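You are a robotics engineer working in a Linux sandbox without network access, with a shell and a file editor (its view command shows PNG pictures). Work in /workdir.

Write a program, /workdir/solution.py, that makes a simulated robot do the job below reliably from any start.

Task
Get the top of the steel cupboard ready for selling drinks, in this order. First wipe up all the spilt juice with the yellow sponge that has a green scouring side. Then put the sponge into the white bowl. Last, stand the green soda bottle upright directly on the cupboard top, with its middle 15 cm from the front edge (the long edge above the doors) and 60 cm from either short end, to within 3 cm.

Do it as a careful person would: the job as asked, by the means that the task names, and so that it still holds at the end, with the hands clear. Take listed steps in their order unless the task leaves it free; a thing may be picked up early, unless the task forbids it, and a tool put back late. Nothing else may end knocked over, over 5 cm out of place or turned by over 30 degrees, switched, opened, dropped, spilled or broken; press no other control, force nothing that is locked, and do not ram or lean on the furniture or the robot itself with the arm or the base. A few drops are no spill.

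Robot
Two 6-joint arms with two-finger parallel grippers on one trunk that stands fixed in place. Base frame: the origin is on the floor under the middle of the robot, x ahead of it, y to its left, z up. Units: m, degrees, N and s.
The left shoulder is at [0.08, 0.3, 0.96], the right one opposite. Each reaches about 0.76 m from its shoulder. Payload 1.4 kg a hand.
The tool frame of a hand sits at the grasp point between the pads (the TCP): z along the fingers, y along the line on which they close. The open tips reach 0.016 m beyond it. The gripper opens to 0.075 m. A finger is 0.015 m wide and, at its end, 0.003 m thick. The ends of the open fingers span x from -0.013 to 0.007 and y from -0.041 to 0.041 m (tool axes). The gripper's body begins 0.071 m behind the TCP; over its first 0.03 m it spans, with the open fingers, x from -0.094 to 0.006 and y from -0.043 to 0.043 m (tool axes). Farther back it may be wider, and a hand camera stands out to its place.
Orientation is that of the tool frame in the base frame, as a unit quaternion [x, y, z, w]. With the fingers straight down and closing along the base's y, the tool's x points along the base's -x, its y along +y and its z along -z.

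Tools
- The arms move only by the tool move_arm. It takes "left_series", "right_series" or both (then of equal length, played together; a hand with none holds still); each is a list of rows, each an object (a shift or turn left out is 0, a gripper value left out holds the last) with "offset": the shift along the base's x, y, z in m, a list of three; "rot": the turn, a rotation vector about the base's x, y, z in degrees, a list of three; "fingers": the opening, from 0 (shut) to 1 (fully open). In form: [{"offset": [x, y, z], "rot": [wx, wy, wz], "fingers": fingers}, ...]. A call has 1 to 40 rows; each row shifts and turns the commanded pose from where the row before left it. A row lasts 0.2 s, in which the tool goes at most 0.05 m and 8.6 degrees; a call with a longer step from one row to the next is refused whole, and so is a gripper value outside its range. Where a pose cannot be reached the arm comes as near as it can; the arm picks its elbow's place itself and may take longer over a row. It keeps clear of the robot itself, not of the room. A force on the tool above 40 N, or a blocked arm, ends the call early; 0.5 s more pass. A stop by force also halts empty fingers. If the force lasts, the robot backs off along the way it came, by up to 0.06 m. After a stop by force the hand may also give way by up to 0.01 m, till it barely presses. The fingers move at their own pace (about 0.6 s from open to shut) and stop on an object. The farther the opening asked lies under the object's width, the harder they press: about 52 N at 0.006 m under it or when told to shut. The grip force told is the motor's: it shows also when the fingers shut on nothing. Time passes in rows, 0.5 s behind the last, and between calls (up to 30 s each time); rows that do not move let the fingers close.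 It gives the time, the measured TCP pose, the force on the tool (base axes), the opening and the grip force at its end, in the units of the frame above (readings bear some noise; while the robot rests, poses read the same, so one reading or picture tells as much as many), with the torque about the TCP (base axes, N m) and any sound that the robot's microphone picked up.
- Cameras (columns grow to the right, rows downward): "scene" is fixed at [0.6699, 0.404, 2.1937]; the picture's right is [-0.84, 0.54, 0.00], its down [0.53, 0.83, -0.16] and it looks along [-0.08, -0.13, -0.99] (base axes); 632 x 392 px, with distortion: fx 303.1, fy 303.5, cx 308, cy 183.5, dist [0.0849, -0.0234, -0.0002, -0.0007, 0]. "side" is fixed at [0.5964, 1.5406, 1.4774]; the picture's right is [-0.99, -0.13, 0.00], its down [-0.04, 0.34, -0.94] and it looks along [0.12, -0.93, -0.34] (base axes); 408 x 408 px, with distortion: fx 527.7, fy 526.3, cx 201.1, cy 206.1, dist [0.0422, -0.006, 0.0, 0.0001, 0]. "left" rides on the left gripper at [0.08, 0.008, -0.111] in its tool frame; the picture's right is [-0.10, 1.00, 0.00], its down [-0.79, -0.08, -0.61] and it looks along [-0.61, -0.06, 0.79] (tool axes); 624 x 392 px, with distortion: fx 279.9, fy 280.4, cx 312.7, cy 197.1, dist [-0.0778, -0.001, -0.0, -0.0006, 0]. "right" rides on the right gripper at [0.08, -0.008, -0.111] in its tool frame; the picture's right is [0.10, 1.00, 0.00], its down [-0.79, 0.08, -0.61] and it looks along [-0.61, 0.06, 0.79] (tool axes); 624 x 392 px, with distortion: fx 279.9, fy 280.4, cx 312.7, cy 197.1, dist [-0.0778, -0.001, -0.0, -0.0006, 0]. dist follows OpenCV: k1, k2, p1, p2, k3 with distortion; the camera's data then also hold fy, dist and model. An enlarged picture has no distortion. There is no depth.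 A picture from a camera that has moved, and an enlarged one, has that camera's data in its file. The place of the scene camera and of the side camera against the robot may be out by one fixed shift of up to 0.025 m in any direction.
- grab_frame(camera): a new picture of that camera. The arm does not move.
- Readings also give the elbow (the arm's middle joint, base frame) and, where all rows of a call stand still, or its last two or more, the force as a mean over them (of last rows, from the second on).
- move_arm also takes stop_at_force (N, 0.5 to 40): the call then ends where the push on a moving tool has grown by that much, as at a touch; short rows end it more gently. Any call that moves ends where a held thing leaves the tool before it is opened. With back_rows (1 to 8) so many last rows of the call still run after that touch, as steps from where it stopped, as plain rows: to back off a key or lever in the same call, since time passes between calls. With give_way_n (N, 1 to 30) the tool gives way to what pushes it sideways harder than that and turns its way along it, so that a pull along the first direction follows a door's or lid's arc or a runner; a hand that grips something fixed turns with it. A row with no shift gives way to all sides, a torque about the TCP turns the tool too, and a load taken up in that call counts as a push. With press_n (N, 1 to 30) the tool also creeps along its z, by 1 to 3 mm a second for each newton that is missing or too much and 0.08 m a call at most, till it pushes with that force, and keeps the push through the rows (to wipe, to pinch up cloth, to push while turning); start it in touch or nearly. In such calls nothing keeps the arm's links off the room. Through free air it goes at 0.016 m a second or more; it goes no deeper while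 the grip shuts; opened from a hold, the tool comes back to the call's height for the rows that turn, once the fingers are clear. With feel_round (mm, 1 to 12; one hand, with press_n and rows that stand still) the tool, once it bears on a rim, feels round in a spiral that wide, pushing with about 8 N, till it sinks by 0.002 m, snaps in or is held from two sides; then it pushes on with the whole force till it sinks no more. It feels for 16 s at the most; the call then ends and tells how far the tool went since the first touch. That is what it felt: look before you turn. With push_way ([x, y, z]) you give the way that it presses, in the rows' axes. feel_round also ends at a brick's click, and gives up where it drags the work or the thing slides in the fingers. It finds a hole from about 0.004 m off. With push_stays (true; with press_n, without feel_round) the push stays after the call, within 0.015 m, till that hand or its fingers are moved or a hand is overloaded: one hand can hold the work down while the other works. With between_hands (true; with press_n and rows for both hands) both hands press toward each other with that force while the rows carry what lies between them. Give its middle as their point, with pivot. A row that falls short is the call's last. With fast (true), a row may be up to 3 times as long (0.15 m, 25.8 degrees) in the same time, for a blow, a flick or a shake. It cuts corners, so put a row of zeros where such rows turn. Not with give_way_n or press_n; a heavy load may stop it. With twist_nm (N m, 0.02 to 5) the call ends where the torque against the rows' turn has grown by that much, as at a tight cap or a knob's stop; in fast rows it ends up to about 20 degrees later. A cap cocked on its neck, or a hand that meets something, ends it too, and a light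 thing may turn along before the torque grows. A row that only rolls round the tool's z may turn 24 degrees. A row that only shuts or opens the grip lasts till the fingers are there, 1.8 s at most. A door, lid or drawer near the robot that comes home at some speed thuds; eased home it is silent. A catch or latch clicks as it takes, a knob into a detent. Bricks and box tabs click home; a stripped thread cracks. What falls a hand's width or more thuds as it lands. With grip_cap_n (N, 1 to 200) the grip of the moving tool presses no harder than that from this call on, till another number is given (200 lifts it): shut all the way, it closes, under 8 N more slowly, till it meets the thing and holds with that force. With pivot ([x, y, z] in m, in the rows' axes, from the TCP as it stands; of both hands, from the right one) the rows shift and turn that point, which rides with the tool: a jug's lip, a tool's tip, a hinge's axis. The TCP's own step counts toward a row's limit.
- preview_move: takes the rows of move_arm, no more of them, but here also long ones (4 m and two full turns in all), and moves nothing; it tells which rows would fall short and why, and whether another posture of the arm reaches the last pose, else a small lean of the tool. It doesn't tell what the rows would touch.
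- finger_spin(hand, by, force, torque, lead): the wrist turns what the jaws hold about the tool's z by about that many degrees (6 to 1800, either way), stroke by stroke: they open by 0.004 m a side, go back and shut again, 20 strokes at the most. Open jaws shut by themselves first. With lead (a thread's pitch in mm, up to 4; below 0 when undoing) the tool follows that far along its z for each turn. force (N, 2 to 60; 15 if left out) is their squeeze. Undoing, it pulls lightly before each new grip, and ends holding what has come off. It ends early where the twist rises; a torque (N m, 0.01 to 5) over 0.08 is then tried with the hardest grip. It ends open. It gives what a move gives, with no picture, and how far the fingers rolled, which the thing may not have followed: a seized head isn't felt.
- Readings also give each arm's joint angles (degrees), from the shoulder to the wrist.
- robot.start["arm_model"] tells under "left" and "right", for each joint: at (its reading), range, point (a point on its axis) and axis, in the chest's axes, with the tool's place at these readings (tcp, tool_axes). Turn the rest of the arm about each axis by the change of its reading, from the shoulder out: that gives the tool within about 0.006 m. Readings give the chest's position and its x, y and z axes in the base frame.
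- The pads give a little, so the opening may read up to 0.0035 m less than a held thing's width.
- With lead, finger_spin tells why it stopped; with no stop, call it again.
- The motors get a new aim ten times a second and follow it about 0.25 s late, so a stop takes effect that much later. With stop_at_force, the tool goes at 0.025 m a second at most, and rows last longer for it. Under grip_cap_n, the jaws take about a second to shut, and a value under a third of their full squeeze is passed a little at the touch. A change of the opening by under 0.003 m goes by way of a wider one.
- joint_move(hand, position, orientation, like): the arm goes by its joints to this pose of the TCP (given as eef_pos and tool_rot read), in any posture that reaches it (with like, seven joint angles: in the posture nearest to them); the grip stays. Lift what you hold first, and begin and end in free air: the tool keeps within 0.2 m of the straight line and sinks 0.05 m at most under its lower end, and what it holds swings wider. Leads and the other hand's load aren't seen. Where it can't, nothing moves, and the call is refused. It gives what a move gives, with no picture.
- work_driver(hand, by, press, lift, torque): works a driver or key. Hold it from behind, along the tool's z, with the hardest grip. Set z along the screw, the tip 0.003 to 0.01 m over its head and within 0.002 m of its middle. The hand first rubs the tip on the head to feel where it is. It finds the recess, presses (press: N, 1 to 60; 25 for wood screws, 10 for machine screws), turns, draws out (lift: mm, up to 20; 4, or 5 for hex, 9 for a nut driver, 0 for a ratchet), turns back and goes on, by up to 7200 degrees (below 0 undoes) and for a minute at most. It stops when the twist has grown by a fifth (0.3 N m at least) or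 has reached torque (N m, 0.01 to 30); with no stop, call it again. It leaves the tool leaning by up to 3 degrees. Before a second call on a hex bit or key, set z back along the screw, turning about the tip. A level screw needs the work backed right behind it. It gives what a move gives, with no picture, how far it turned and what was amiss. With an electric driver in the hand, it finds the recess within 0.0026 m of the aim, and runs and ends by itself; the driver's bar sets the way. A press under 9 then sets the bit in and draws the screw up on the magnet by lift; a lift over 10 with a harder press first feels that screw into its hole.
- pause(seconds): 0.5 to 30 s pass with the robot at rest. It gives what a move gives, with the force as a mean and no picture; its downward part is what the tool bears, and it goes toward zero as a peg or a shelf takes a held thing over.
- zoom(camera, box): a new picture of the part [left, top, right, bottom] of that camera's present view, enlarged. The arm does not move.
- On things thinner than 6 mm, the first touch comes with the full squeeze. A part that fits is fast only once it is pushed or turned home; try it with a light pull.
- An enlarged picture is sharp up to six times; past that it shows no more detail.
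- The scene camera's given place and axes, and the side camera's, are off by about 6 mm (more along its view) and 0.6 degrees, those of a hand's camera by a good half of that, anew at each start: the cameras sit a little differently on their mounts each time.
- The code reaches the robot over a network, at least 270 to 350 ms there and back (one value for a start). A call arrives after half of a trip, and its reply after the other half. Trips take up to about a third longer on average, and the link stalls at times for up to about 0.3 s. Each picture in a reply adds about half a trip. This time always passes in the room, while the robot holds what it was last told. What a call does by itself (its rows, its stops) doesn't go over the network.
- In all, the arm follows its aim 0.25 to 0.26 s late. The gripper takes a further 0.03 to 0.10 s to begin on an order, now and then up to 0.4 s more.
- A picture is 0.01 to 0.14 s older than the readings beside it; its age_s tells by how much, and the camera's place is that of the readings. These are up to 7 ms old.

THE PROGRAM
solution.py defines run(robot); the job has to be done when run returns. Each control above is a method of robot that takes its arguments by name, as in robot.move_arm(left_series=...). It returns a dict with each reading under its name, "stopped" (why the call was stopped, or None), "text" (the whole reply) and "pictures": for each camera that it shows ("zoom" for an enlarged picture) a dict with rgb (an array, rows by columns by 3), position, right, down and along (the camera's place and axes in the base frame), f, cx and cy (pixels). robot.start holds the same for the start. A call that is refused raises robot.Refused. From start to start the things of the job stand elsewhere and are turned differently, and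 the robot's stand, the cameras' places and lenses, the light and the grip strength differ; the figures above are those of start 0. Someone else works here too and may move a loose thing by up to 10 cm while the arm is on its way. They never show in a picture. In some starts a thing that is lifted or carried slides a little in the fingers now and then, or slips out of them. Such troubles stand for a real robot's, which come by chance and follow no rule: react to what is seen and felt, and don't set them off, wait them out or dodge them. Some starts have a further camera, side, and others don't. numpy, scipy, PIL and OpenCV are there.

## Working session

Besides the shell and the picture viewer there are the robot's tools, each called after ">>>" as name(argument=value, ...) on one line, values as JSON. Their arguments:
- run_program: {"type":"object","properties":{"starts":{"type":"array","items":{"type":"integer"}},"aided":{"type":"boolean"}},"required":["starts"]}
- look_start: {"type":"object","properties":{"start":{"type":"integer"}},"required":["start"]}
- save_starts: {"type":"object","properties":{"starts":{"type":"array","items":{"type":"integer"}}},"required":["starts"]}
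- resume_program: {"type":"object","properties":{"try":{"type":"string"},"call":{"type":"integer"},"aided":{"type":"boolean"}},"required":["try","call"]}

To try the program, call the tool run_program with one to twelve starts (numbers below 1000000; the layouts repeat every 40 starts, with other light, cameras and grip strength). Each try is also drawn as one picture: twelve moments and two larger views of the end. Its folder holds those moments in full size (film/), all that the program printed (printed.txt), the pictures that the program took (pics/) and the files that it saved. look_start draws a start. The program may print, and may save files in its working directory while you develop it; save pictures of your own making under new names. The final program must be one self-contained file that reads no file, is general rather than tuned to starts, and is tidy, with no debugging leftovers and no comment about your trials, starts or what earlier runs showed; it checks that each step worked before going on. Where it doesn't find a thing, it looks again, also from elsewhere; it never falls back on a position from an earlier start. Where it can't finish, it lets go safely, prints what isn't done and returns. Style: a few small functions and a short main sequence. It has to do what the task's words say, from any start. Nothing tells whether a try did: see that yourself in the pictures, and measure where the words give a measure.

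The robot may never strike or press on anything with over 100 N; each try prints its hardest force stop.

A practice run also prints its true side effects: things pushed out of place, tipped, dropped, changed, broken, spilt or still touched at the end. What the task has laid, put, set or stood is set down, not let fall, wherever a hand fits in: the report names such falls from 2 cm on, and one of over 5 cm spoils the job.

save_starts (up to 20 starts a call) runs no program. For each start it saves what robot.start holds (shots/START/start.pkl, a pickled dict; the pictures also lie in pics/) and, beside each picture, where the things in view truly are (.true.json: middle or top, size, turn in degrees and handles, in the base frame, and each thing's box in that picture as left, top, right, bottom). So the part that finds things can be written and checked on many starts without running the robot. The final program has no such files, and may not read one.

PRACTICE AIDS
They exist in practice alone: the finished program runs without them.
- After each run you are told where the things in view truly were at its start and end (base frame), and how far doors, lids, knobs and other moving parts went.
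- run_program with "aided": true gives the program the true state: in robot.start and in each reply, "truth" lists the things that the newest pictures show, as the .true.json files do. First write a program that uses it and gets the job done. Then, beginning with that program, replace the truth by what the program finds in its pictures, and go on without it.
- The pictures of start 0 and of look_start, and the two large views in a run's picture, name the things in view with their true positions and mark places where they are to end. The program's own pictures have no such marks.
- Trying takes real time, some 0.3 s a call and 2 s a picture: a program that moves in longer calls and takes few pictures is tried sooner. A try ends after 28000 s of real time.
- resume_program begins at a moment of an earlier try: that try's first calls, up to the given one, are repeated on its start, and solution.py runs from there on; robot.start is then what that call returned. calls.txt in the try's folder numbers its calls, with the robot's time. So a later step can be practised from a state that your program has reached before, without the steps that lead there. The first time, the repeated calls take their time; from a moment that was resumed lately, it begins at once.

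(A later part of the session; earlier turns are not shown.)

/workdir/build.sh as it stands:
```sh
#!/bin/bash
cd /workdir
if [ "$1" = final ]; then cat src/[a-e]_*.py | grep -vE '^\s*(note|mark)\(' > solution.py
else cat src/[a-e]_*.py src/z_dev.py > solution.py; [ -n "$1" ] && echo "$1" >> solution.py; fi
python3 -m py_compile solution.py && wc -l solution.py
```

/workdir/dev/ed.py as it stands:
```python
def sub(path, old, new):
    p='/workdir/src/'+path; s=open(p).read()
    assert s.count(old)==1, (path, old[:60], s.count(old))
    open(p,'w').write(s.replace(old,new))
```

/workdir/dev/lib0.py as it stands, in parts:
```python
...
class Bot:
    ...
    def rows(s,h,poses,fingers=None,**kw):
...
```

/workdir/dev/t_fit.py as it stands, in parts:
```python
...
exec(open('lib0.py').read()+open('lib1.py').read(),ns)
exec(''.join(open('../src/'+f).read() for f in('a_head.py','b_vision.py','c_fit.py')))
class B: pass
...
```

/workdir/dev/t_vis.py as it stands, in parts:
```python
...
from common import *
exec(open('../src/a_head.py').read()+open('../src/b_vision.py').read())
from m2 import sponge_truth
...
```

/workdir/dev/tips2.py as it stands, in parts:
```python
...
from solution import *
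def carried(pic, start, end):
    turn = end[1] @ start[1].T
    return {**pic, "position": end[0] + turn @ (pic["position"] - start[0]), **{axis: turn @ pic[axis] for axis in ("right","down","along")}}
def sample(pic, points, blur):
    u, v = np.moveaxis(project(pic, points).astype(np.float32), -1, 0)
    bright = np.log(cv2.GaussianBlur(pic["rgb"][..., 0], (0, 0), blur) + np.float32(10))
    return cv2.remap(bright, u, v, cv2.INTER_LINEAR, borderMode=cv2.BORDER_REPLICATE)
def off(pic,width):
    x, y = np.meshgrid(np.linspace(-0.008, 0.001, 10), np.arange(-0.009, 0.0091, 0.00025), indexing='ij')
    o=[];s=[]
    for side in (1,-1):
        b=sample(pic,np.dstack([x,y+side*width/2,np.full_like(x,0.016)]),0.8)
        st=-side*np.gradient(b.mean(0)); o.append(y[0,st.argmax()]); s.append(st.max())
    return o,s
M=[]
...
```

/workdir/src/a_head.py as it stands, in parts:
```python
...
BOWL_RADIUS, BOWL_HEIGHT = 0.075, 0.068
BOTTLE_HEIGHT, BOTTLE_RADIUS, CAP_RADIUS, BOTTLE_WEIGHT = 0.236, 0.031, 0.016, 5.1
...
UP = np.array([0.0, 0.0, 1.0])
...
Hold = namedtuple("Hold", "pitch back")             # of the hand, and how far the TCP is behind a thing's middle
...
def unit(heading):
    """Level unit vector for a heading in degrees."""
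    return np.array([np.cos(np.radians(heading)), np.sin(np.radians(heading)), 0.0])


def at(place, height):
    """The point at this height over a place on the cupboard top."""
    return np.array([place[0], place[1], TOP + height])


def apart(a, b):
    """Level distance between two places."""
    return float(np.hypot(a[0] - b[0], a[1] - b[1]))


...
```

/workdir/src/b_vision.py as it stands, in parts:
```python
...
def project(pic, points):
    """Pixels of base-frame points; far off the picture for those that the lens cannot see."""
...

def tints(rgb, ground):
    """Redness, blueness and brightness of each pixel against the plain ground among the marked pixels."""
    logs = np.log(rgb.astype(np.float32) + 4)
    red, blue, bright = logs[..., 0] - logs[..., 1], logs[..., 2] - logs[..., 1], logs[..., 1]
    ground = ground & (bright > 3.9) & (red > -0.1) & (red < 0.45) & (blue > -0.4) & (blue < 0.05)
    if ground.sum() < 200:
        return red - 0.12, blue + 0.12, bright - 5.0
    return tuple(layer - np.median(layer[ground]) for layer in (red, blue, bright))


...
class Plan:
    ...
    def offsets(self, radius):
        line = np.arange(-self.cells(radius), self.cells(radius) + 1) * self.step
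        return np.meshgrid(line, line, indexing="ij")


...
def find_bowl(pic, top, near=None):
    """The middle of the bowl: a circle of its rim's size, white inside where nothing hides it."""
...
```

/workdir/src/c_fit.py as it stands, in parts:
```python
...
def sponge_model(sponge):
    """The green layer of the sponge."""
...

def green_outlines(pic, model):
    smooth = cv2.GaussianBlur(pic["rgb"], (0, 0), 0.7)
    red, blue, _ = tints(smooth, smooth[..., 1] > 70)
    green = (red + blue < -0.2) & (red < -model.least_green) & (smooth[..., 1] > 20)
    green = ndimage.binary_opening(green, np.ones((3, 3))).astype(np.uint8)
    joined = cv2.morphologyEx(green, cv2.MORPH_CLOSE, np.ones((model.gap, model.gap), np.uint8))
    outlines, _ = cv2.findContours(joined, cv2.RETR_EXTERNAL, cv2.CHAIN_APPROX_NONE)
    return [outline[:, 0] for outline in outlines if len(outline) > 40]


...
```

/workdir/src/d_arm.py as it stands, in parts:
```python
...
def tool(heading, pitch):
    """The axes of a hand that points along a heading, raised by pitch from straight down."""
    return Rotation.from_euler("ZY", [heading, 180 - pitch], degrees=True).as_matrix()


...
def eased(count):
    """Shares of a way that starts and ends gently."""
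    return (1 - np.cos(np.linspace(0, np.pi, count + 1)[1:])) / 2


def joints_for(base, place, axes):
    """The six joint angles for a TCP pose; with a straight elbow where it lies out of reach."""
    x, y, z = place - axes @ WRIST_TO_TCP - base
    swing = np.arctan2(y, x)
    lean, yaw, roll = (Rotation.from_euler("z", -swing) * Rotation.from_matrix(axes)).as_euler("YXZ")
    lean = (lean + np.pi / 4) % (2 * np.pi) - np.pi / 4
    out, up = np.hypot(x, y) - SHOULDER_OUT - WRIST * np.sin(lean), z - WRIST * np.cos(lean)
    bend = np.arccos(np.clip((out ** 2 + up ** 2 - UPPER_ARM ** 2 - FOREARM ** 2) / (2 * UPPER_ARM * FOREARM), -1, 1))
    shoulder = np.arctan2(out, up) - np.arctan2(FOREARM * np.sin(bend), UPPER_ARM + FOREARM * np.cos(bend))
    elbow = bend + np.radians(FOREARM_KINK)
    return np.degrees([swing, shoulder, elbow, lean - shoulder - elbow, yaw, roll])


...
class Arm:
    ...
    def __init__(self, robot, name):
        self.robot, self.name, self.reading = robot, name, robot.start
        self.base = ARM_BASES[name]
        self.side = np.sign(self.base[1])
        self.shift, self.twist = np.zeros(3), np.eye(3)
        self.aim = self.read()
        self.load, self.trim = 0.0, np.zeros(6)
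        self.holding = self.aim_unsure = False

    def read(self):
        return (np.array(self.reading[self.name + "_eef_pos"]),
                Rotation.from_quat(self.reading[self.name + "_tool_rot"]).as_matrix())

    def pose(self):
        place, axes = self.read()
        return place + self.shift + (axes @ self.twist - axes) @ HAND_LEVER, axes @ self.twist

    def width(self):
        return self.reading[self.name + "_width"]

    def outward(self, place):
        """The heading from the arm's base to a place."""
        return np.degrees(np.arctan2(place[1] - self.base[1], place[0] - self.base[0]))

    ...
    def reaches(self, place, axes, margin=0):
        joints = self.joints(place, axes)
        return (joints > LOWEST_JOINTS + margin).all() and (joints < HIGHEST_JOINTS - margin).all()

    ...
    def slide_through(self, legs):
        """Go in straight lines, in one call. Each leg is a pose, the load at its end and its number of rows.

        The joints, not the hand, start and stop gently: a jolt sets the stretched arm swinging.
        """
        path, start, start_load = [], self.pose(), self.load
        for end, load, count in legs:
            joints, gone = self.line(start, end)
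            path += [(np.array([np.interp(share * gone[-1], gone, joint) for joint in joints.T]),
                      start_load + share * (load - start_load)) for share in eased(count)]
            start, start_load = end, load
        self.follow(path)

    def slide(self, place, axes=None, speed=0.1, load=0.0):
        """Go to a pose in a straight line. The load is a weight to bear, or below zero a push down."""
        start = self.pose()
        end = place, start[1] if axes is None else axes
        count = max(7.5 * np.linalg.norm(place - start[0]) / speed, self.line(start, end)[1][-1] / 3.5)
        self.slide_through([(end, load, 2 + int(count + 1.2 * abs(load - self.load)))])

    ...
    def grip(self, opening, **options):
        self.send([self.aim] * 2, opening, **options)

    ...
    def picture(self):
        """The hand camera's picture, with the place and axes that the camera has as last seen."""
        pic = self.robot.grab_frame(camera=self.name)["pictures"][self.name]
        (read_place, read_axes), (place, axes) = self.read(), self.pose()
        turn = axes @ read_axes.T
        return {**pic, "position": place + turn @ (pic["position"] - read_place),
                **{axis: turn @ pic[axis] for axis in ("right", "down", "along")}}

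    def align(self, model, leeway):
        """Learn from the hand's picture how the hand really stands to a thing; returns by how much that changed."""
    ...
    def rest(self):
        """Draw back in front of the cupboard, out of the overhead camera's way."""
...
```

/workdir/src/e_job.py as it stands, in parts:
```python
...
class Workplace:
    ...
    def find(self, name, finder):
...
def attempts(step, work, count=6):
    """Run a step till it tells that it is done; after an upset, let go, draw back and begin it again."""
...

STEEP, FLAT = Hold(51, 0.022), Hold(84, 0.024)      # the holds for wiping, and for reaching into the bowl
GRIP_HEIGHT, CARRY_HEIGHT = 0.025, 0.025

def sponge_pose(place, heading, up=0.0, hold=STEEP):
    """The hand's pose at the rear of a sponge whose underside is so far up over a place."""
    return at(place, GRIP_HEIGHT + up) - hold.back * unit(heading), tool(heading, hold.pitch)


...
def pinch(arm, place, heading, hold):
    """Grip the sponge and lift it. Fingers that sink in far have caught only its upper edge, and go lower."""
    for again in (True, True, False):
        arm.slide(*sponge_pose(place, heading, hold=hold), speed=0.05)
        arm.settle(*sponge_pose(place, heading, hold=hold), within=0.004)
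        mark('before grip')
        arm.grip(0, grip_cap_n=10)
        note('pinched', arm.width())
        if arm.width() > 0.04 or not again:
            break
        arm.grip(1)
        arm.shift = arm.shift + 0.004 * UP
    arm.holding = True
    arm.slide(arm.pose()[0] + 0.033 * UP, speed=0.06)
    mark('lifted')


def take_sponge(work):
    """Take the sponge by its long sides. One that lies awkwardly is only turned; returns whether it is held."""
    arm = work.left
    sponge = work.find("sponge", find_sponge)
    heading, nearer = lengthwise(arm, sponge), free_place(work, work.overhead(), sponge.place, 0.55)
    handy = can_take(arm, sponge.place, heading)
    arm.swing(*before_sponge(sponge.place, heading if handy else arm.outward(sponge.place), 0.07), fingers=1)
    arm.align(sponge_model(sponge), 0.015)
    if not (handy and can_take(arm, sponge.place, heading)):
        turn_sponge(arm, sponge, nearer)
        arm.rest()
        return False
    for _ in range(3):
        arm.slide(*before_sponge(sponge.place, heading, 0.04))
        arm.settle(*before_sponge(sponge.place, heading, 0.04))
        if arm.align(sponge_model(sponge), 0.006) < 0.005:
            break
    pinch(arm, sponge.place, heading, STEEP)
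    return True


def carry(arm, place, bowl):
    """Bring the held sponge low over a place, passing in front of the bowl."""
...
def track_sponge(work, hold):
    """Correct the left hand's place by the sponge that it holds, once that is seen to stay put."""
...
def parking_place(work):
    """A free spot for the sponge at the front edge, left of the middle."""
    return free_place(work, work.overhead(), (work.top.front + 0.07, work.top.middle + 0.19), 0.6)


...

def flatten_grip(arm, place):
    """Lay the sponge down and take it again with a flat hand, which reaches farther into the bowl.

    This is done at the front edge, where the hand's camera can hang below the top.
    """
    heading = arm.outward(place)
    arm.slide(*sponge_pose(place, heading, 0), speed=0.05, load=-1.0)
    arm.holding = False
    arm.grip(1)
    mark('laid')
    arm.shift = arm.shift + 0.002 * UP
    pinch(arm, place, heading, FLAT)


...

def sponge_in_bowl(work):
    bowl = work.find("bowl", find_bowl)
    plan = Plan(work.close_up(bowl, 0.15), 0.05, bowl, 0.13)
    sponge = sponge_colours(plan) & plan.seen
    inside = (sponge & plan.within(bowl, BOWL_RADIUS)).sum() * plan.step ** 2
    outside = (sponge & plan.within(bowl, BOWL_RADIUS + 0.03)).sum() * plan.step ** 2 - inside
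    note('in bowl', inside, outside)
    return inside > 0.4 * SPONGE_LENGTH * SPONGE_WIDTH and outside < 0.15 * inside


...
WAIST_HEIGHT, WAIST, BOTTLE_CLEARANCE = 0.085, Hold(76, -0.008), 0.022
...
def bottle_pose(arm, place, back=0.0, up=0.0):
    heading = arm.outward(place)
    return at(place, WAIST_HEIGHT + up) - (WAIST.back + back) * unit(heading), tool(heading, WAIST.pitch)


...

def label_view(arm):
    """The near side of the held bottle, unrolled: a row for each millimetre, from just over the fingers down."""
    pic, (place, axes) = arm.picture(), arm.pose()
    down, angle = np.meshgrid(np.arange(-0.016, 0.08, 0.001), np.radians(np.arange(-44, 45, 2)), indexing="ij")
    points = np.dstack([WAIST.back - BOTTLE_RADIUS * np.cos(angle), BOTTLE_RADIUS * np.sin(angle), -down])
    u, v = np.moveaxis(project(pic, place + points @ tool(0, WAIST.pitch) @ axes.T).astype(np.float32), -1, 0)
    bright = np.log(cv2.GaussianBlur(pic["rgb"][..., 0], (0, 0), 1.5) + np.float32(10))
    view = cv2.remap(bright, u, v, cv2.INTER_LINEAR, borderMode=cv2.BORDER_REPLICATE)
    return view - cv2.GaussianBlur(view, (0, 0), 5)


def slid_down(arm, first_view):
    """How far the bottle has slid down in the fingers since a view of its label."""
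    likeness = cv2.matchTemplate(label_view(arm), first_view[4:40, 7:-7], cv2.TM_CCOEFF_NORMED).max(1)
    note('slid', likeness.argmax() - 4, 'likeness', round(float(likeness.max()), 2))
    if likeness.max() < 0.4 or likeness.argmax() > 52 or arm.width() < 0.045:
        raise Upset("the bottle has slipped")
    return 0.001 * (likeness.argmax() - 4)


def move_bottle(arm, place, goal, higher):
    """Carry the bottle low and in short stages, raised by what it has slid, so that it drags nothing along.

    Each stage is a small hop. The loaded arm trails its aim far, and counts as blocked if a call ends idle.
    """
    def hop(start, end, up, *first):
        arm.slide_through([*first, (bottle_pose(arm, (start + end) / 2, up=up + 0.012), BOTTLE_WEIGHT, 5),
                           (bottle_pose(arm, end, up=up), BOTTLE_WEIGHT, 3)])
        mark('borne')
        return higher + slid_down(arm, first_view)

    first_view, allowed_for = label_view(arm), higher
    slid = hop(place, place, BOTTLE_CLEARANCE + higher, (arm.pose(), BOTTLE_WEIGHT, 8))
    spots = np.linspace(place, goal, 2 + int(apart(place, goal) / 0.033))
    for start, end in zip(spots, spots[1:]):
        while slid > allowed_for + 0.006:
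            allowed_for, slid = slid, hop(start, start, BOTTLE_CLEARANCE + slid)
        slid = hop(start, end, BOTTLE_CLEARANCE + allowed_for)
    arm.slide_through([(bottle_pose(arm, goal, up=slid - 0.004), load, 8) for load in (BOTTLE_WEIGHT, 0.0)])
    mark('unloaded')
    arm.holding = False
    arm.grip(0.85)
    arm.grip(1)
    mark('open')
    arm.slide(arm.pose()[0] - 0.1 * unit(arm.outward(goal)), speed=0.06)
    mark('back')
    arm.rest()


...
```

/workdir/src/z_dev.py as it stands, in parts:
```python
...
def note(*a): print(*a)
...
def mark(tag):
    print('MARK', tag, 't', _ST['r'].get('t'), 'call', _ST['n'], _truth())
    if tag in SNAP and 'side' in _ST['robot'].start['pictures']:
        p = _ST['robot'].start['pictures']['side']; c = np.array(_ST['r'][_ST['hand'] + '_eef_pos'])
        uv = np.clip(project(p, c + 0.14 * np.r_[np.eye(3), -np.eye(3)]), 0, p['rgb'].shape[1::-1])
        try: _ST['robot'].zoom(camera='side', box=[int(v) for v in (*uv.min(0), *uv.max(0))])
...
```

```bash
cd /workdir/dev; python3 - <<'E'
from ed import sub
import re
sub('b_vision.py','''def tints(rgb, ground):''','''def carried(pic, start, end):
    """A hand camera's picture, its place and axes carried along from one pose of the hand to another."""
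    turn = end[1] @ start[1].T
    return {**pic, "position": end[0] + turn @ (pic["position"] - start[0]),
            **{axis: turn @ pic[axis] for axis in ("right", "down", "along")}}


def brightness_at(pic, points, blur):
    u, v = np.moveaxis(project(pic, points).astype(np.float32), -1, 0)
    bright = np.log(cv2.GaussianBlur(pic["rgb"][..., 0], (0, 0), blur) + np.float32(10))
    return cv2.remap(bright, u, v, cv2.INTER_LINEAR, borderMode=cv2.BORDER_REPLICATE)


def tints(rgb, ground):''')
sub('c_fit.py','''def green_outlines(pic, model):''','''def mount_error(pic, width):
    """How far sideways of its given place a hand's camera sits, told by the inner edges of the dark fingertips."""
    x, y = np.meshgrid(np.linspace(-0.008, 0.001, 10), np.linspace(-0.011, 0.011, 89), indexing="ij")
    edges = []
    for side in (1, -1):
        profile = brightness_at(pic, np.dstack([x, y + side * width / 2, np.full_like(x, 0.016)]), 0.8).mean(0)
        edges.append(y[0, np.argmin(side * np.gradient(profile))])
    return -np.mean(edges) if -0.005 < edges[0] - edges[1] < 0.008 else 0.0


def green_outlines(pic, model):''')
sub('d_arm.py','''        self.holding = self.aim_unsure = False

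''','''        self.holding = self.aim_unsure = False
        self.camera = carried(robot.start["pictures"][name], self.read(), (np.zeros(3), np.eye(3)))
        self.camera_error = np.array([0, mount_error(self.camera, self.width()), 0])
        self.camera["position"] = self.camera["position"] + self.camera_error

''')
sub('d_arm.py','''        pic = self.robot.grab_frame(camera=self.name)["pictures"][self.name]
        (read_place, read_axes), (place, axes) = self.read(), self.pose()
        turn = axes @ read_axes.T
        return {**pic, "position": place + turn @ (pic["position"] - read_place),
                **{axis: turn @ pic[axis] for axis in ("right", "down", "along")}}
''','''        pic = self.robot.grab_frame(camera=self.name)["pictures"][self.name]
        place, axes = self.pose()
        return carried(pic, self.read(), (place + axes @ self.camera_error, axes))
''')
sub('d_arm.py','''def joints_for(base, place, axes):''','''def quickening(count):
    """Shares of a way that starts gently and ends at speed."""
    return 2 * eased(2 * count)[:count]


def joints_for(base, place, axes):''')
sub('d_arm.py','''Each leg is a pose, the load at its end and its number of rows.''','''Each leg is a pose, the load at its end and its rows' shares of the way.''')
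sub('d_arm.py','''        for end, load, count in legs:''','''        for end, load, shares in legs:''')
sub('d_arm.py','''start_load + share * (load - start_load)) for share in eased(count)]''','''start_load + share * (load - start_load)) for share in shares]''')
sub('d_arm.py','''[(end, load, 2 + int(count + 1.2 * abs(load - self.load)))]''','''[(end, load, eased(2 + int(count + 1.2 * abs(load - self.load))))]''')

sub('e_job.py','''        arm.grip(0, grip_cap_n=10)
        note('pinched', arm.width())
        if arm.width() > 0.04 or not again:
            break
        arm.grip(1)
        arm.shift = arm.shift + 0.004 * UP
    arm.holding = True
''','''        arm.grip(0.52, grip_cap_n=10)
        note('pinched', arm.width())
        if arm.width() > 0.041 or not again:
            break
        arm.grip(1)
        arm.shift = arm.shift + 0.004 * UP
    arm.grip(0)
    arm.holding = True
''')
sub('e_job.py','''        if arm.align(sponge_model(sponge), 0.006) < 0.005:''','''        if arm.align(sponge_model(sponge), 0.006) < 0.0025:''')
sub('e_job.py','''STEEP, FLAT = Hold(51, 0.022), Hold(84, 0.024)      # the holds for wiping, and for reaching into the bowl
''','''STEEP = Hold(51, 0.022)             # the hold for wiping
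BOWL_PITCH = 72                     # the flattest at which the hand's camera clears the top beside the bowl
''')
s=open('../src/e_job.py').read()
a=s.index('def flatten_grip'); b=s.index('def sponge_in_bowl')
s=s[:a]+'''def flatten_grip(arm, place, hold):
    """Lay the sponge down and take it again with a flat hand, which reaches farther into the bowl.

    This is done at the front edge, where the hand's camera can hang below the top.
    """
    heading = arm.outward(place)
    arm.slide(*sponge_pose(place, heading, 0), speed=0.05, load=-1.0)
    arm.holding = False
    arm.grip(1)
    mark('laid')
    pinch(arm, place, heading, hold)


def bowl_pose(arm, bowl, back, up=0.0, pitch=BOWL_PITCH):
    heading = arm.outward(bowl)
    return at(bowl, BOWL_HEIGHT - 0.002 + up) - back * unit(heading), tool(heading, pitch)


def lay_in_bowl(work, bowl, hold):
    arm = work.left
    arm.slide(at(arm.pose()[0], BOWL_HEIGHT + 0.06))
    for before in (0.1, 0.0, 0.0):
        arm.slide(*bowl_pose(arm, bowl, hold.back + before, 0.06, hold.pitch), speed=0.15)
        seen = find_bowl(track_sponge(work, hold), work.top, near=bowl)
        note('bowl', seen)
        if seen is not None and apart(seen, bowl) > 0.013:
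            bowl = seen
        elif not before:
            break
    arm.slide(*bowl_pose(arm, bowl, hold.back), speed=0.03)
    mark('in bowl')
    arm.holding = False
    for opening in (0.7, 0.85, 1.0):
        arm.grip(opening)
    mark('released')
    arm.slide(*bowl_pose(arm, bowl, hold.back + 0.03, 0.06, hold.pitch))
    arm.rest()


def stow_sponge(work):
    """Lay the sponge into the bowl, till it is seen there. For a far bowl it is held nearer to its end."""
    arm = work.left

    def step():
        if not arm.holding:
            if sponge_in_bowl(work):
                return True
            if not take_sponge(work):
                return False
        bowl, place = work.find("bowl", find_bowl), parking_place(work)
        if apart(place, arm.pose()[0]) > STEEP.back + 0.02:
            carry(arm, place, bowl)
        hold = Hold(84, 0.024 if arm.reaches(*bowl_pose(arm, bowl, 0.036)) else 0.033)
        note('hold', hold)
        flatten_grip(arm, place, hold)
        try:
            lay_in_bowl(work, bowl, hold)
        finally:
            if arm.holding:
                for up in (0.1, 0.025):
                    arm.slide(*sponge_pose(place, arm.outward(place), up, hold))
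        return False

    attempts(step, work, 8)


'''+s[b:]
a=s.index('def label_view'); b=s.index('def slid_down')
s=s[:a]+'''def label_view(arm):
    """The near side of the held bottle, unrolled: a row for each millimetre, from just over the fingers down."""
    down, angle = np.meshgrid(np.arange(-0.016, 0.08, 0.001), np.radians(np.arange(-44, 45, 2)), indexing="ij")
    points = np.dstack([WAIST.back - BOTTLE_RADIUS * np.cos(angle), BOTTLE_RADIUS * np.sin(angle), -down])
    view = brightness_at({**arm.camera, "rgb": arm.picture()["rgb"]}, points @ tool(0, WAIST.pitch), 1.5)
    return view - cv2.GaussianBlur(view, (0, 0), 5)


'''+s[b:]
a=s.index('def move_bottle'); b=s.index("    mark('unloaded')")
s=s[:a]+'''def move_bottle(arm, place, goal, higher):
    """Carry the bottle low, set it down and let go.

    It leaves its plate in short stages, raised by what it has slid, so that it drags nothing along.
    The loaded arm trails its aim far and would count as blocked when idle, so those stages end at speed.
    """
    def leg(spot, shares):
        return bottle_pose(arm, spot, up=BOTTLE_CLEARANCE + slid), BOTTLE_WEIGHT, shares

    first_view, slid = label_view(arm), higher
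    legs = [(arm.pose(), BOTTLE_WEIGHT, eased(8)), leg(place, eased(6))]
    for _ in range(4 if apart(place, goal) > 0.14 else 0):
        place = place + 0.032 * (goal - place) / apart(place, goal)
        arm.slide_through([*legs, leg(place, quickening(4))])
        mark('borne')
        slid = higher + slid_down(arm, first_view)
        legs = [leg(place, eased(5))]
    down = [(bottle_pose(arm, goal, up=slid - 0.004), load, eased(7)) for load in (BOTTLE_WEIGHT, 0.0)]
    arm.slide_through([*legs, leg(goal, eased(min(4 + int(130 * apart(place, goal)), 26 - 7 * len(legs)))), *down])
'''+s[b:]
open('../src/e_job.py','w').write(s)
E
cd ..; ./build.sh; grep -n 'FLAT' src/*.py
```

```text
1095 solution.py
```

```bash
cd /workdir/dev; python3 - <<'E'
from ed import sub
sub('e_job.py','''leg(goal, eased(min(4 + int(130 * apart(place, goal)), 26 - 7 * len(legs)))), *down])''','''leg(goal, eased(12)), *down])''')
E
cd ..; ./build.sh; cat > dev/sum.py <<'E'
"""One line per try: pinch widths, bowl placing, slides, final offsets."""
import pickle,numpy as np,sys,glob,re
for d in sorted(sum([glob.glob('/workdir/runs/'+a+'_*') for a in sys.argv[1:]],[]),key=lambda d:(d[14:17],int(d.split('start')[1]))):
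    txt=open(d+'/out.txt').read(); o=[]
    for l in txt.splitlines():
        if l.startswith('pinched'): o.append('p%d'%round(1000*float(l.split()[1])))
        elif l.startswith('hold'): o.append('h'+l.split('back=')[1][3:5])
        elif l.startswith('turn '): o.append('TURN')
        elif l.startswith('left over'): o.append('W'+l.split()[2])
        elif l.startswith('slid'): o.append('s'+l.split()[1])
        elif l.startswith('bottle off'): o.append('B%.0f'%np.hypot(*map(float,re.findall(r'-?[\d.]+',l))))
        elif l.startswith('Trying'): o.append('['+l.split(': ')[-1][:22]+']')
        elif l.startswith(('Not done','Traceback')): o.append(l[:60])
        elif l.startswith(('MARK in bowl','MARK released')) and 'sponge [' in l and 'cereal [' in l:
            s=np.array(eval(re.search(r'sponge (\[.*?\])',l)[1])); b=np.array(eval(re.search(r'cereal (\[.*?\])',l)[1])); t=re.search(r'cereal.*tilt (\d+)',l)
            o.append('(%d,%d%s)'%(1000*np.hypot(*(s-b)[:2]),round(1000*s[2]-900),' tilt'+t[1] if t and int(t[1])>2 else ''))
        elif l.startswith('MARK unloaded') and 'tilt' in l.split('| cereal')[0]: o.append('t'+re.search(r'tilt (\d+)',l)[1])
    print(d[14:].replace('_start',':'),' '.join(o))
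E
```

```text
1095 solution.py
```

>>> run_program(starts=[1,19,21,22,23,24,30,31], aided=true)

```text
start 1: the program ran to its end; ended at 235 s after 110 calls; force stops 0; side effects: none; picture: runs/036_start1/film.png
truly, at the start (base frame, m): sponge middle [0.55, 0.343, 0.916]; cereal bowl middle [0.828, 0.263, 0.934], turned 2.0 degrees; soda bottle middle [0.62, -0.1, 1.02], turned 0.0 degrees; steel cupboard top top [0.792, 0.15, 0.9], turned -90.0 degrees; plastic plate middle [0.62, -0.1, 0.906], turned 0.0 degrees; lid middle [0.62, -0.1, 1.132], turned 0.0 degrees; urn tap lever middle [0.753, -0.23, 1.073], turned to 0.0 degrees (shut 0.0, open 60.0); dish cloth middle [0.701, 0.569, 0.901]; urn heat dial middle [0.8, -0.17, 0.951], turned to 180.0 degrees (shut 180.0, open 0.0); right steel cupboard sliding door middle [0.564, -0.116, 0.528], slid to 0.0 (shut 0.0, open 0.44)
truly, at the end (base frame, m): sponge middle [0.816, 0.263, 0.943]; cereal bowl middle [0.828, 0.263, 0.934], turned 1.0 degrees; soda bottle middle [0.648, 0.149, 1.016], turned 27.0 degrees; steel cupboard top top [0.792, 0.15, 0.9], turned -90.0 degrees; lid middle [0.648, 0.149, 1.128], turned 27.0 degrees; plastic plate middle [0.62, -0.1, 0.906], turned 0.0 degrees; urn tap lever middle [0.753, -0.23, 1.073], turned to 0.0 degrees (shut 0.0, open 60.0)
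truly, parts that move: urn tap lever turns from 0 (shut) to 60 (open) degrees: 0 at the start, 0 to 0 on the way, 0 at the end; urn heat dial turns from 180 (shut) to 0 (open) degrees: 180 at the start, 180 to 180 on the way, 180 at the end; right steel cupboard sliding door slides from 0 (shut) to 440 (open) mm: 0 at the start, 0 to 0 on the way, 0 at the end; lunch box clip turns from 0 (shut) to 95 (open) degrees: 0 at the start, 0 to 0 on the way, 0 at the end; lunch box lid turns from 0 (shut) to 105 (open) degrees: -0 at the start, -0 to -0 on the way, -0 at the end; left steel cupboard sliding door slides from 0 (shut) to 440 (open) mm: 0 at the start, 0 to 0 on the way, 0 at the end
The job is done.

start 19: the program ran to its end; ended at 62 s after 31 calls; force stops 0; side effects: sponge is still touched; sponge was laid on the spill, not wiped over it; picture: runs/036_start19/film.png
truly, at the start (base frame, m): sponge middle [0.713, 0.298, 0.916]; cereal bowl middle [0.759, 0.094, 0.934], turned -86.0 degrees; soda bottle middle [0.57, -0.15, 1.02], turned 0.0 degrees; steel cupboard top top [0.742, 0.1, 0.9], turned -90.0 degrees; plastic plate middle [0.57, -0.15, 0.906], turned 0.0 degrees; dish cloth middle [0.651, 0.519, 0.901]; lid middle [0.57, -0.15, 1.132], turned 0.0 degrees; urn tap lever middle [0.703, -0.28, 1.073], turned to 0.0 degrees (shut 0.0, open 60.0); urn heat dial middle [0.75, -0.22, 0.951], turned to 180.0 degrees (shut 180.0, open 0.0); left steel cupboard sliding door middle [0.492, 0.366, 0.528], slid to 0.0 (shut 0.0, open 0.44); right steel cupboard sliding door middle [0.514, -0.166, 0.528], slid to 0.0 (shut 0.0, open 0.44)
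truly, at the end (base frame, m): sponge middle [0.61, 0.307, 0.919]; cereal bowl middle [0.759, 0.094, 0.934], turned -86.0 degrees; soda bottle middle [0.57, -0.15, 1.02], turned 0.0 degrees; steel cupboard top top [0.742, 0.1, 0.9], turned -90.0 degrees; dish cloth middle [0.651, 0.519, 0.901]; lunch box clip middle [0.87, 0.28, 0.945], turned to 0.0 degrees (shut 0.0, open 95.0); lid middle [0.57, -0.15, 1.132], turned 0.0 degrees; plastic plate middle [0.57, -0.15, 0.906], turned 0.0 degrees; lunch box lid middle [0.945, 0.28, 0.967], turned to -0.0 degrees (shut 0.0, open 105.0); lunch box middle [0.948, 0.28, 0.921], turned -90.0 degrees; urn tap lever middle [0.703, -0.28, 1.073], turned to 0.0 degrees (shut 0.0, open 60.0); left steel cupboard sliding door middle [0.492, 0.366, 0.528], slid to 0.0 (shut 0.0, open 0.44); spray bottle middle [0.908, 0.6, 1.035], turned -90.0 degrees; urn heat dial middle [0.75, -0.22, 0.951], turned to 180.0 degrees (shut 180.0, open 0.0)
truly, parts that move: urn tap lever turns from 0 (shut) to 60 (open) degrees: 0 at the start, 0 to 0 on the way, 0 at the end; urn heat dial turns from 180 (shut) to 0 (open) degrees: 180 at the start, 180 to 180 on the way, 180 at the end; left steel cupboard sliding door slides from 0 (shut) to 440 (open) mm: 0 at the start, 0 to 0 on the way, 0 at the end; right steel cupboard sliding door slides from 0 (shut) to 440 (open) mm: 0 at the start, 0 to 0 on the way, 0 at the end; lunch box clip turns from 0 (shut) to 95 (open) degrees: 0 at the start, 0 to 0 on the way, 0 at the end; lunch box lid turns from 0 (shut) to 105 (open) degrees: -0 at the start, -0 to -0 on the way, -0 at the end; spray bottle trigger turns from 0 (shut) to 20 (open) degrees: -0 at the start, -0 to -0 on the way, -0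 at the end
Trying again: the left arm stopped: stopped in row 2 (left hand): the held thing left the tool; the commanded pose is now the measured one
Not done: wiping up the juice; putting the sponge into the bowl; standing the bottle at its place (the left arm stopped: stopped in row 1 (left hand):
Traceback (most recent call last):
Traceback (most recent call last):
Traceback (most recent call last):

start 21: the program ran to its end; ended at 259 s after 131 calls; force stops 0; side effects: none; picture: runs/036_start21/film.png
truly, at the start (base frame, m): sponge middle [0.492, 0.29, 0.916]; cereal bowl middle [0.753, 0.189, 0.934], turned 82.0 degrees; soda bottle middle [0.57, -0.15, 1.02], turned 0.0 degrees; steel cupboard top top [0.742, 0.1, 0.9], turned -90.0 degrees; plastic plate middle [0.57, -0.15, 0.906], turned 0.0 degrees; lid middle [0.57, -0.15, 1.132], turned 0.0 degrees; urn tap lever middle [0.703, -0.28, 1.073], turned to 0.0 degrees (shut 0.0, open 60.0); urn heat dial middle [0.75, -0.22, 0.951], turned to 180.0 degrees (shut 180.0, open 0.0); right steel cupboard sliding door middle [0.514, -0.166, 0.528], slid to 0.0 (shut 0.0, open 0.44); dish cloth middle [0.651, 0.519, 0.901]; left steel cupboard sliding door middle [0.492, 0.366, 0.528], slid to 0.0 (shut 0.0, open 0.44)
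truly, at the end (base frame, m): sponge middle [0.752, 0.189, 0.94]; cereal bowl middle [0.753, 0.189, 0.934], turned 82.0 degrees; soda bottle middle [0.594, 0.094, 1.016], turned 21.0 degrees; steel cupboard top top [0.742, 0.1, 0.9], turned -90.0 degrees; plastic plate middle [0.57, -0.15, 0.906], turned 0.0 degrees; urn tap lever middle [0.703, -0.28, 1.073], turned to 0.0 degrees (shut 0.0, open 60.0); lid middle [0.594, 0.094, 1.128], turned 21.0 degrees; dish cloth middle [0.651, 0.519, 0.901]; urn heat dial middle [0.75, -0.22, 0.951], turned to 180.0 degrees (shut 180.0, open 0.0)
truly, parts that move: urn tap lever turns from 0 (shut) to 60 (open) degrees: 0 at the start, 0 to 0 on the way, 0 at the end; urn heat dial turns from 180 (shut) to 0 (open) degrees: 180 at the start, 180 to 180 on the way, 180 at the end; right steel cupboard sliding door slides from 0 (shut) to 440 (open) mm: 0 at the start, 0 to 0 on the way, 0 at the end; left steel cupboard sliding door slides from 0 (shut) to 440 (open) mm: 0 at the start, 0 to 0 on the way, 0 at the end; lunch box clip turns from 0 (shut) to 95 (open) degrees: 0 at the start, 0 to 0 on the way, 0 at the end; lunch box lid turns from 0 (shut) to 105 (open) degrees: -0 at the start, -0 to -0 on the way, -0 at the end
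Trying again: the fingers are empty
Trying again: the left arm stopped: stopped in row 2 (left hand): the held thing left the tool; the commanded pose is now the measured one
The job is done.

start 22: the program ran to its end; ended at 162 s after 79 calls; force stops 0; side effects: none; picture: runs/036_start22/film.png
truly, at the start (base frame, m): sponge middle [0.548, 0.261, 0.916]; cereal bowl middle [0.766, -0.015, 0.934], turned -107.0 degrees; soda bottle middle [0.57, -0.2, 1.02], turned 0.0 degrees; steel cupboard top top [0.742, 0.05, 0.9], turned -90.0 degrees; plastic plate middle [0.57, -0.2, 0.906], turned 0.0 degrees; dish cloth middle [0.651, 0.469, 0.901]; lid middle [0.57, -0.2, 1.132], turned 0.0 degrees; urn tap lever middle [0.703, -0.33, 1.073], turned to 0.0 degrees (shut 0.0, open 60.0); urn heat dial middle [0.75, -0.27, 0.951], turned to 180.0 degrees (shut 180.0, open 0.0); left steel cupboard sliding door middle [0.492, 0.316, 0.528], slid to 0.0 (shut 0.0, open 0.44); right steel cupboard sliding door middle [0.514, -0.216, 0.528], slid to 0.0 (shut 0.0, open 0.44)
truly, at the end (base frame, m): sponge middle [0.749, -0.007, 0.943]; cereal bowl middle [0.756, -0.012, 0.934], turned -109.0 degrees; soda bottle middle [0.596, 0.055, 1.016], turned 21.0 degrees; steel cupboard top top [0.742, 0.05, 0.9], turned -90.0 degrees; plastic plate middle [0.57, -0.2, 0.906], turned 0.0 degrees; dish cloth middle [0.651, 0.469, 0.901]; urn tap lever middle [0.703, -0.33, 1.073], turned to 0.0 degrees (shut 0.0, open 60.0); lid middle [0.596, 0.055, 1.128], turned 21.0 degrees; urn heat dial middle [0.75, -0.27, 0.951], turned to 180.0 degrees (shut 180.0, open 0.0)
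truly, parts that move: urn tap lever turns from 0 (shut) to 60 (open) degrees: 0 at the start, 0 to 0 on the way, 0 at the end; urn heat dial turns from 180 (shut) to 0 (open) degrees: 180 at the start, 180 to 180 on the way, 180 at the end; left steel cupboard sliding door slides from 0 (shut) to 440 (open) mm: 0 at the start, 0 to 0 on the way, 0 at the end; right steel cupboard sliding door slides from 0 (shut) to 440 (open) mm: 0 at the start, 0 to 0 on the way, 0 at the end; lunch box clip turns from 0 (shut) to 95 (open) degrees: 0 at the start, 0 to 0 on the way, 0 at the end; lunch box lid turns from 0 (shut) to 105 (open) degrees: -0 at the start, -0 to -0 on the way, -0 at the end
The job is done.

start 23: the program ran to its end; ended at 220 s after 109 calls; force stops 0; side effects: none; picture: runs/036_start23/film.png
truly, at the start (base frame, m): sponge middle [0.551, 0.113, 0.916]; cereal bowl middle [0.758, -0.045, 0.934], turned 79.0 degrees; soda bottle middle [0.57, -0.25, 1.02], turned 0.0 degrees; steel cupboard top top [0.742, 0.0, 0.9], turned -90.0 degrees; plastic plate middle [0.57, -0.25, 0.906], turned 0.0 degrees; dish cloth middle [0.651, 0.419, 0.901]; lid middle [0.57, -0.25, 1.132], turned 0.0 degrees; urn heat dial middle [0.75, -0.32, 0.951], turned to 180.0 degrees (shut 180.0, open 0.0); urn tap lever middle [0.703, -0.38, 1.073], turned to 0.0 degrees (shut 0.0, open 60.0); left steel cupboard sliding door middle [0.492, 0.266, 0.528], slid to 0.0 (shut 0.0, open 0.44); right steel cupboard sliding door middle [0.514, -0.266, 0.528], slid to 0.0 (shut 0.0, open 0.44)
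truly, at the end (base frame, m): sponge middle [0.732, -0.033, 0.951]; cereal bowl middle [0.755, -0.045, 0.934], turned 77.0 degrees; soda bottle middle [0.601, -0.001, 1.016], turned 22.0 degrees; steel cupboard top top [0.742, 0.0, 0.9], turned -90.0 degrees; plastic plate middle [0.57, -0.25, 0.906], turned 0.0 degrees; dish cloth middle [0.651, 0.419, 0.901]; urn tap lever middle [0.703, -0.38, 1.073], turned to 0.0 degrees (shut 0.0, open 60.0); urn heat dial middle [0.75, -0.32, 0.951], turned to 180.0 degrees (shut 180.0, open 0.0)
truly, parts that move: urn heat dial turns from 180 (shut) to 0 (open) degrees: 180 at the start, 180 to 180 on the way, 180 at the end; urn tap lever turns from 0 (shut) to 60 (open) degrees: 0 at the start, 0 to 0 on the way, 0 at the end; left steel cupboard sliding door slides from 0 (shut) to 440 (open) mm: 0 at the start, 0 to 0 on the way, 0 at the end; right steel cupboard sliding door slides from 0 (shut) to 440 (open) mm: 0 at the start, 0 to 0 on the way, 0 at the end; lunch box clip turns from 0 (shut) to 95 (open) degrees: 0 at the start, 0 to 0 on the way, 0 at the end; lunch box lid turns from 0 (shut) to 105 (open) degrees: -0 at the start, -0 to -0 on the way, -0 at the end
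Trying again: the left arm stopped: stopped in row 2 (left hand): the held thing left the tool; the commanded pose is now the measured one
The job is done.

start 24: the program ran to its end; ended at 165 s after 80 calls; force stops 0; side effects: none; picture: runs/036_start24/film.png
truly, at the start (base frame, m): sponge middle [0.572, 0.205, 0.916]; cereal bowl middle [0.815, 0.15, 0.934], turned -24.0 degrees; soda bottle middle [0.62, -0.2, 1.02], turned 0.0 degrees; steel cupboard top top [0.792, 0.05, 0.9], turned -90.0 degrees; plastic plate middle [0.62, -0.2, 0.906], turned 0.0 degrees; dish cloth middle [0.701, 0.469, 0.901]; lid middle [0.62, -0.2, 1.132], turned 0.0 degrees; left steel cupboard sliding door middle [0.542, 0.316, 0.528], slid to 0.0 (shut 0.0, open 0.44); right steel cupboard sliding door middle [0.564, -0.216, 0.528], slid to 0.0 (shut 0.0, open 0.44); urn tap lever middle [0.753, -0.33, 1.073], turned to 0.0 degrees (shut 0.0, open 60.0); urn heat dial middle [0.8, -0.27, 0.951], turned to 180.0 degrees (shut 180.0, open 0.0)
truly, at the end (base frame, m): sponge middle [0.785, 0.153, 0.952]; cereal bowl middle [0.814, 0.15, 0.934], turned -25.0 degrees; soda bottle middle [0.653, 0.045, 1.016], turned 20.0 degrees; steel cupboard top top [0.792, 0.05, 0.9], turned -90.0 degrees; plastic plate middle [0.62, -0.2, 0.906], turned 0.0 degrees; dish cloth middle [0.701, 0.469, 0.901]; urn tap lever middle [0.753, -0.33, 1.073], turned to 0.0 degrees (shut 0.0, open 60.0)
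truly, parts that move: left steel cupboard sliding door slides from 0 (shut) to 440 (open) mm: 0 at the start, 0 to 0 on the way, 0 at the end; right steel cupboard sliding door slides from 0 (shut) to 440 (open) mm: 0 at the start, 0 to 0 on the way, 0 at the end; urn tap lever turns from 0 (shut) to 60 (open) degrees: 0 at the start, 0 to 0 on the way, 0 at the end; urn heat dial turns from 180 (shut) to 0 (open) degrees: 180 at the start, 180 to 180 on the way, 180 at the end; lunch box clip turns from 0 (shut) to 95 (open) degrees: 0 at the start, 0 to 0 on the way, 0 at the end; lunch box lid turns from 0 (shut) to 105 (open) degrees: -0 at the start, -0 to -0 on the way, -0 at the end
The job is done.

start 30: the program ran to its end; ended at 171 s after 75 calls; force stops 0; side effects: none; picture: runs/036_start30/film.png
truly, at the start (base frame, m): sponge middle [0.546, 0.155, 0.916]; cereal bowl middle [0.8, 0.205, 0.934], turned 82.0 degrees; soda bottle middle [0.62, -0.2, 1.02], turned 0.0 degrees; steel cupboard top top [0.792, 0.05, 0.9], turned -90.0 degrees; plastic plate middle [0.62, -0.2, 0.906], turned 0.0 degrees; dish cloth middle [0.701, 0.469, 0.901]; lid middle [0.62, -0.2, 1.132], turned 0.0 degrees; left steel cupboard sliding door middle [0.542, 0.316, 0.528], slid to 0.0 (shut 0.0, open 0.44); right steel cupboard sliding door middle [0.564, -0.216, 0.528], slid to 0.0 (shut 0.0, open 0.44); urn tap lever middle [0.753, -0.33, 1.073], turned to 0.0 degrees (shut 0.0, open 60.0); urn heat dial middle [0.8, -0.27, 0.951], turned to 180.0 degrees (shut 180.0, open 0.0)
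truly, at the end (base frame, m): sponge middle [0.796, 0.205, 0.94]; cereal bowl middle [0.796, 0.206, 0.934], turned 76.0 degrees; soda bottle middle [0.654, 0.044, 1.016], turned 19.0 degrees; steel cupboard top top [0.792, 0.05, 0.9], turned -90.0 degrees; plastic plate middle [0.62, -0.2, 0.906], turned 0.0 degrees; dish cloth middle [0.701, 0.469, 0.901]; urn tap lever middle [0.753, -0.33, 1.073], turned to 0.0 degrees (shut 0.0, open 60.0)
truly, parts that move: left steel cupboard sliding door slides from 0 (shut) to 440 (open) mm: 0 at the start, 0 to 0 on the way, 0 at the end; right steel cupboard sliding door slides from 0 (shut) to 440 (open) mm: 0 at the start, 0 to 0 on the way, 0 at the end; urn tap lever turns from 0 (shut) to 60 (open) degrees: 0 at the start, 0 to 0 on the way, 0 at the end; urn heat dial turns from 180 (shut) to 0 (open) degrees: 180 at the start, 180 to 180 on the way, 180 at the end; lunch box clip turns from 0 (shut) to 95 (open) degrees: 0 at the start, 0 to 0 on the way, 0 at the end; lunch box lid turns from 0 (shut) to 105 (open) degrees: -0 at the start, -0 to -0 on the way, -0 at the end; spray bottle trigger turns from 0 (shut) to 20 (open) degrees: -0 at the start, -0 to -0 on the way, -0 at the end
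The job is done.

start 31: the program ran to its end; ended at 216 s after 98 calls; force stops 0; side effects: none; picture: runs/036_start31/film.png
truly, at the start (base frame, m): sponge middle [0.662, 0.281, 0.916]; cereal bowl middle [0.825, 0.195, 0.934], turned -103.0 degrees; soda bottle middle [0.62, -0.15, 1.02], turned 0.0 degrees; steel cupboard top top [0.792, 0.1, 0.9], turned -90.0 degrees; plastic plate middle [0.62, -0.15, 0.906], turned 0.0 degrees; lid middle [0.62, -0.15, 1.132], turned 0.0 degrees; dish cloth middle [0.701, 0.519, 0.901]; left steel cupboard sliding door middle [0.542, 0.366, 0.528], slid to 0.0 (shut 0.0, open 0.44); urn tap lever middle [0.753, -0.28, 1.073], turned to 0.0 degrees (shut 0.0, open 60.0); right steel cupboard sliding door middle [0.564, -0.166, 0.528], slid to 0.0 (shut 0.0, open 0.44); urn heat dial middle [0.8, -0.22, 0.951], turned to 180.0 degrees (shut 180.0, open 0.0)
truly, at the end (base frame, m): sponge middle [0.805, 0.199, 0.947]; cereal bowl middle [0.823, 0.195, 0.934], turned -100.0 degrees; soda bottle middle [0.65, 0.099, 1.016], turned 26.0 degrees; steel cupboard top top [0.792, 0.1, 0.9], turned -90.0 degrees; plastic plate middle [0.62, -0.15, 0.906], turned 0.0 degrees; lid middle [0.65, 0.099, 1.128], turned 26.0 degrees; dish cloth middle [0.701, 0.519, 0.901]; urn tap lever middle [0.753, -0.28, 1.073], turned to 0.0 degrees (shut 0.0, open 60.0)
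truly, parts that move: left steel cupboard sliding door slides from 0 (shut) to 440 (open) mm: 0 at the start, 0 to 0 on the way, 0 at the end; urn tap lever turns from 0 (shut) to 60 (open) degrees: 0 at the start, 0 to 0 on the way, 0 at the end; right steel cupboard sliding door slides from 0 (shut) to 440 (open) mm: 0 at the start, 0 to 0 on the way, 0 at the end; urn heat dial turns from 180 (shut) to 0 (open) degrees: 180 at the start, 180 to 180 on the way, 180 at the end; lunch box clip turns from 0 (shut) to 95 (open) degrees: 0 at the start, 0 to 0 on the way, 0 at the end; lunch box lid turns from 0 (shut) to 105 (open) degrees: -0 at the start, -0 to -0 on the way, -0 at the end
The job is done.
```

```bash
cd /workdir/dev; python3 sum.py 036; for s in 19 21 23; do echo == $s; grep -B5 -A1 -E 'held thing left.*one.,|fingers are empty' ../runs/036_start$s/out.txt | head -16 | sed 's/| soda.*//; s/"left joints.*}//; s/the commanded pose is now the measured one//' | cut -c1-170; done
```

```text
036:1 TURN p46 W0 h33 p49 (15,59) (12,43) B250 s0 s0 s0 s0 t1 B85 t2 B3
036:19 TURN [the held thing left th] Not done: wiping up the juice; putting the sponge into the b Traceback (most recent call last): Traceback (most recent call last): Traceback (most recent call last):
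036:21 p48 W0 h24 p38 p38 p39 [the fingers are empty] [the held thing left th] p46 h24 p43 (2,48) (1,40) B251 s0 s0 s0 s0 B4
036:22 p48 W0 h33 p44 (19,55 tilt6) (8,43) B257 s0 s0 s0 s0 t2 B6
036:23 p50 W0 h33 [the held thing left th] p46 h33 p48 (34,72 tilt4) (27,52 tilt6) B256 s0 s0 s0 s0 B6
036:24 p48 W0 h33 p50 (23,67 tilt6) (29,52) B250 s0 s0 s0 s0 t1 B4
036:30 p47 W0 h24 p49 (1,58) (0,40) B254 s0 s0 s0 s0 t1 B11
036:31 p40 p47 W0 h33 p50 (17,65) (19,48) B254 s0 s0 s0 s0 t1 B84 t2 B3
== 19
  move left rows 8 load 0.0 at [0.5793 0.2909 0.9195] err [-3.1  0.2 -5.4] dq [ 0.   0.1  0.7 -0.   0.2  0.1] w 0.0754
  move left rows 2 load 0.0 at [0.5854 0.2904 0.928 ] err [ 3.2 -0.4  3. ] dq [-0.   0.1 -0.5 -0.2 -0.1 -0.2] w 0.0754
  move left rows 2 load 0.0 at [0.5778 0.2907 0.9203] err [-4.7 -0.  -4.6] dq [-0.  -0.1  0.5  0.6  0.1  0.2] w 0.0754
  move left rows 2 load 0.0 at [0.5844 0.2914 0.9275] err [2.2 0.6 2.5] dq [ 0.   0.  -0.3 -0.2 -0.1 -0.2] w 0.0754
MARK before grip t 55.2 call 28 sponge [0.606, 0.305, 0.916] yaw 14 
!! {'stopped': 'stopped in row 2 (left hand): the held thing left the tool; ', 't': 59.3,  sponge [0.61, 0.307, 0.918] yaw 14 
Trying again: the left arm stopped: stopped in row 2 (left hand): the held thing left the tool; 
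!! {'stopped': 'stopped in row 1 (left hand): the held thing left the tool; ', 't': 60.3,  sponge [0.61, 0.307, 0.919] yaw 14 
Not done: wiping up the juice; putting the sponge into the bowl; standing the bottle at its place (the left arm stopped: stopped in row 1 (left hand): the held thing left
!! {'stopped': 'stopped in row 2 (left hand): the held thing left the tool; ', 't': 61.4,  sponge [0.61, 0.307, 0.918] yaw 14 
Traceback (most recent call last):
== 21
  move left rows 2 load 0.0 at [0.4883 0.2772 0.9315] err [2.9 0.9 6.5] dq [ 0.1 -0.1 -0.3 -0.9  0.   0.1] w 0.0743
  move left rows 3 load 0.0 at [0.4872 0.2749 0.9286] err [ 1.7 -1.4  3.6] dq [-0.4  0.1 -0.1 -0.8 -0.5  0. ] w 0.0743
  move left rows 2 load 0.0 at [0.4867 0.2767 0.9286] err [1.3 0.4 3.6] dq [ 0.2 -0.  -0.  -0.8  0.4 -0.1] w 0.0743
MARK before grip t 97.4 call 51 sponge [0.514, 0.311, 0.925] yaw 173 
pinched 0.0391
Trying again: the fingers are empty
  move left rows 2 load 0.0 at [0.4843 0.2761 0.9556] err [-0.2  1.2 -2.2] dq [ 0.3  0.1 -0.1  0.6  0.2 -0.1] w 0.0039
--
fit [ 0.6  0.9  0.9 -0.1  0.3  0.6] n 24 med 0.39
  aligned [-28.4 -17.5  -0.2] [-0.6 -4.7 -2.6]
  move left rows 8 load 0.0 at [0.4794 0.2921 0.9203] err [-3.2 -0.  -4.5] dq [ 0.   0.2  0.2  0.5  0.  -0.1] w 0.0751
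  move left rows 2 load 0.0 at [0.4838 0.2921 0.9256] err [1.5 0.1 0.5] dq [ 0.1  0.1 -0.1 -0.3  0.3  0.2] w 0.0751
MARK before grip t 129.2 call 68 sponge [0.51, 0.308, 0.916] yaw 5 
!! {'stopped': 'stopped in row 2 (left hand): the held thing left the tool; ', 't': 133.3,  sponge [0.512, 0.308, 0.918] yaw 5 
Trying again: the left arm stopped: stopped in row 2 (left hand): the held thing left the tool; 
== 23
  move left rows 6 load -1.0 at [0.496  0.2192 0.9192] err [-3.4  0.3 -5.6] dq [-0.1  0.2  0.6 -0.  -0.   0. ] w 0.0479
MARK laid t 72.9 call 40 sponge [0.514, 0.195, 0.916] yaw 169 
  move left rows 24 load 0.0 at [0.4875 0.2206 0.9189] err [-1.2 -0.2 -6. ] dq [-0.2  0.7  0.1  0.  -0.2  0.3] w 0.075
  move left rows 2 load 0.0 at [0.4889 0.2215 0.928 ] err [0.6 0.5 3. ] dq [ 0.  -0.2  0.  -0.3 -0.2 -0.1] w 0.075
MARK before grip t 79.8 call 42 sponge [0.514, 0.195, 0.916] yaw 169 
!! {'stopped': 'stopped in row 2 (left hand): the held thing left the tool; ', 't': 83.7,  sponge [0.516, 0.194, 0.919] yaw 169 
Trying again: the left arm stopped: stopped in row 2 (left hand): the held thing left the tool; 
```

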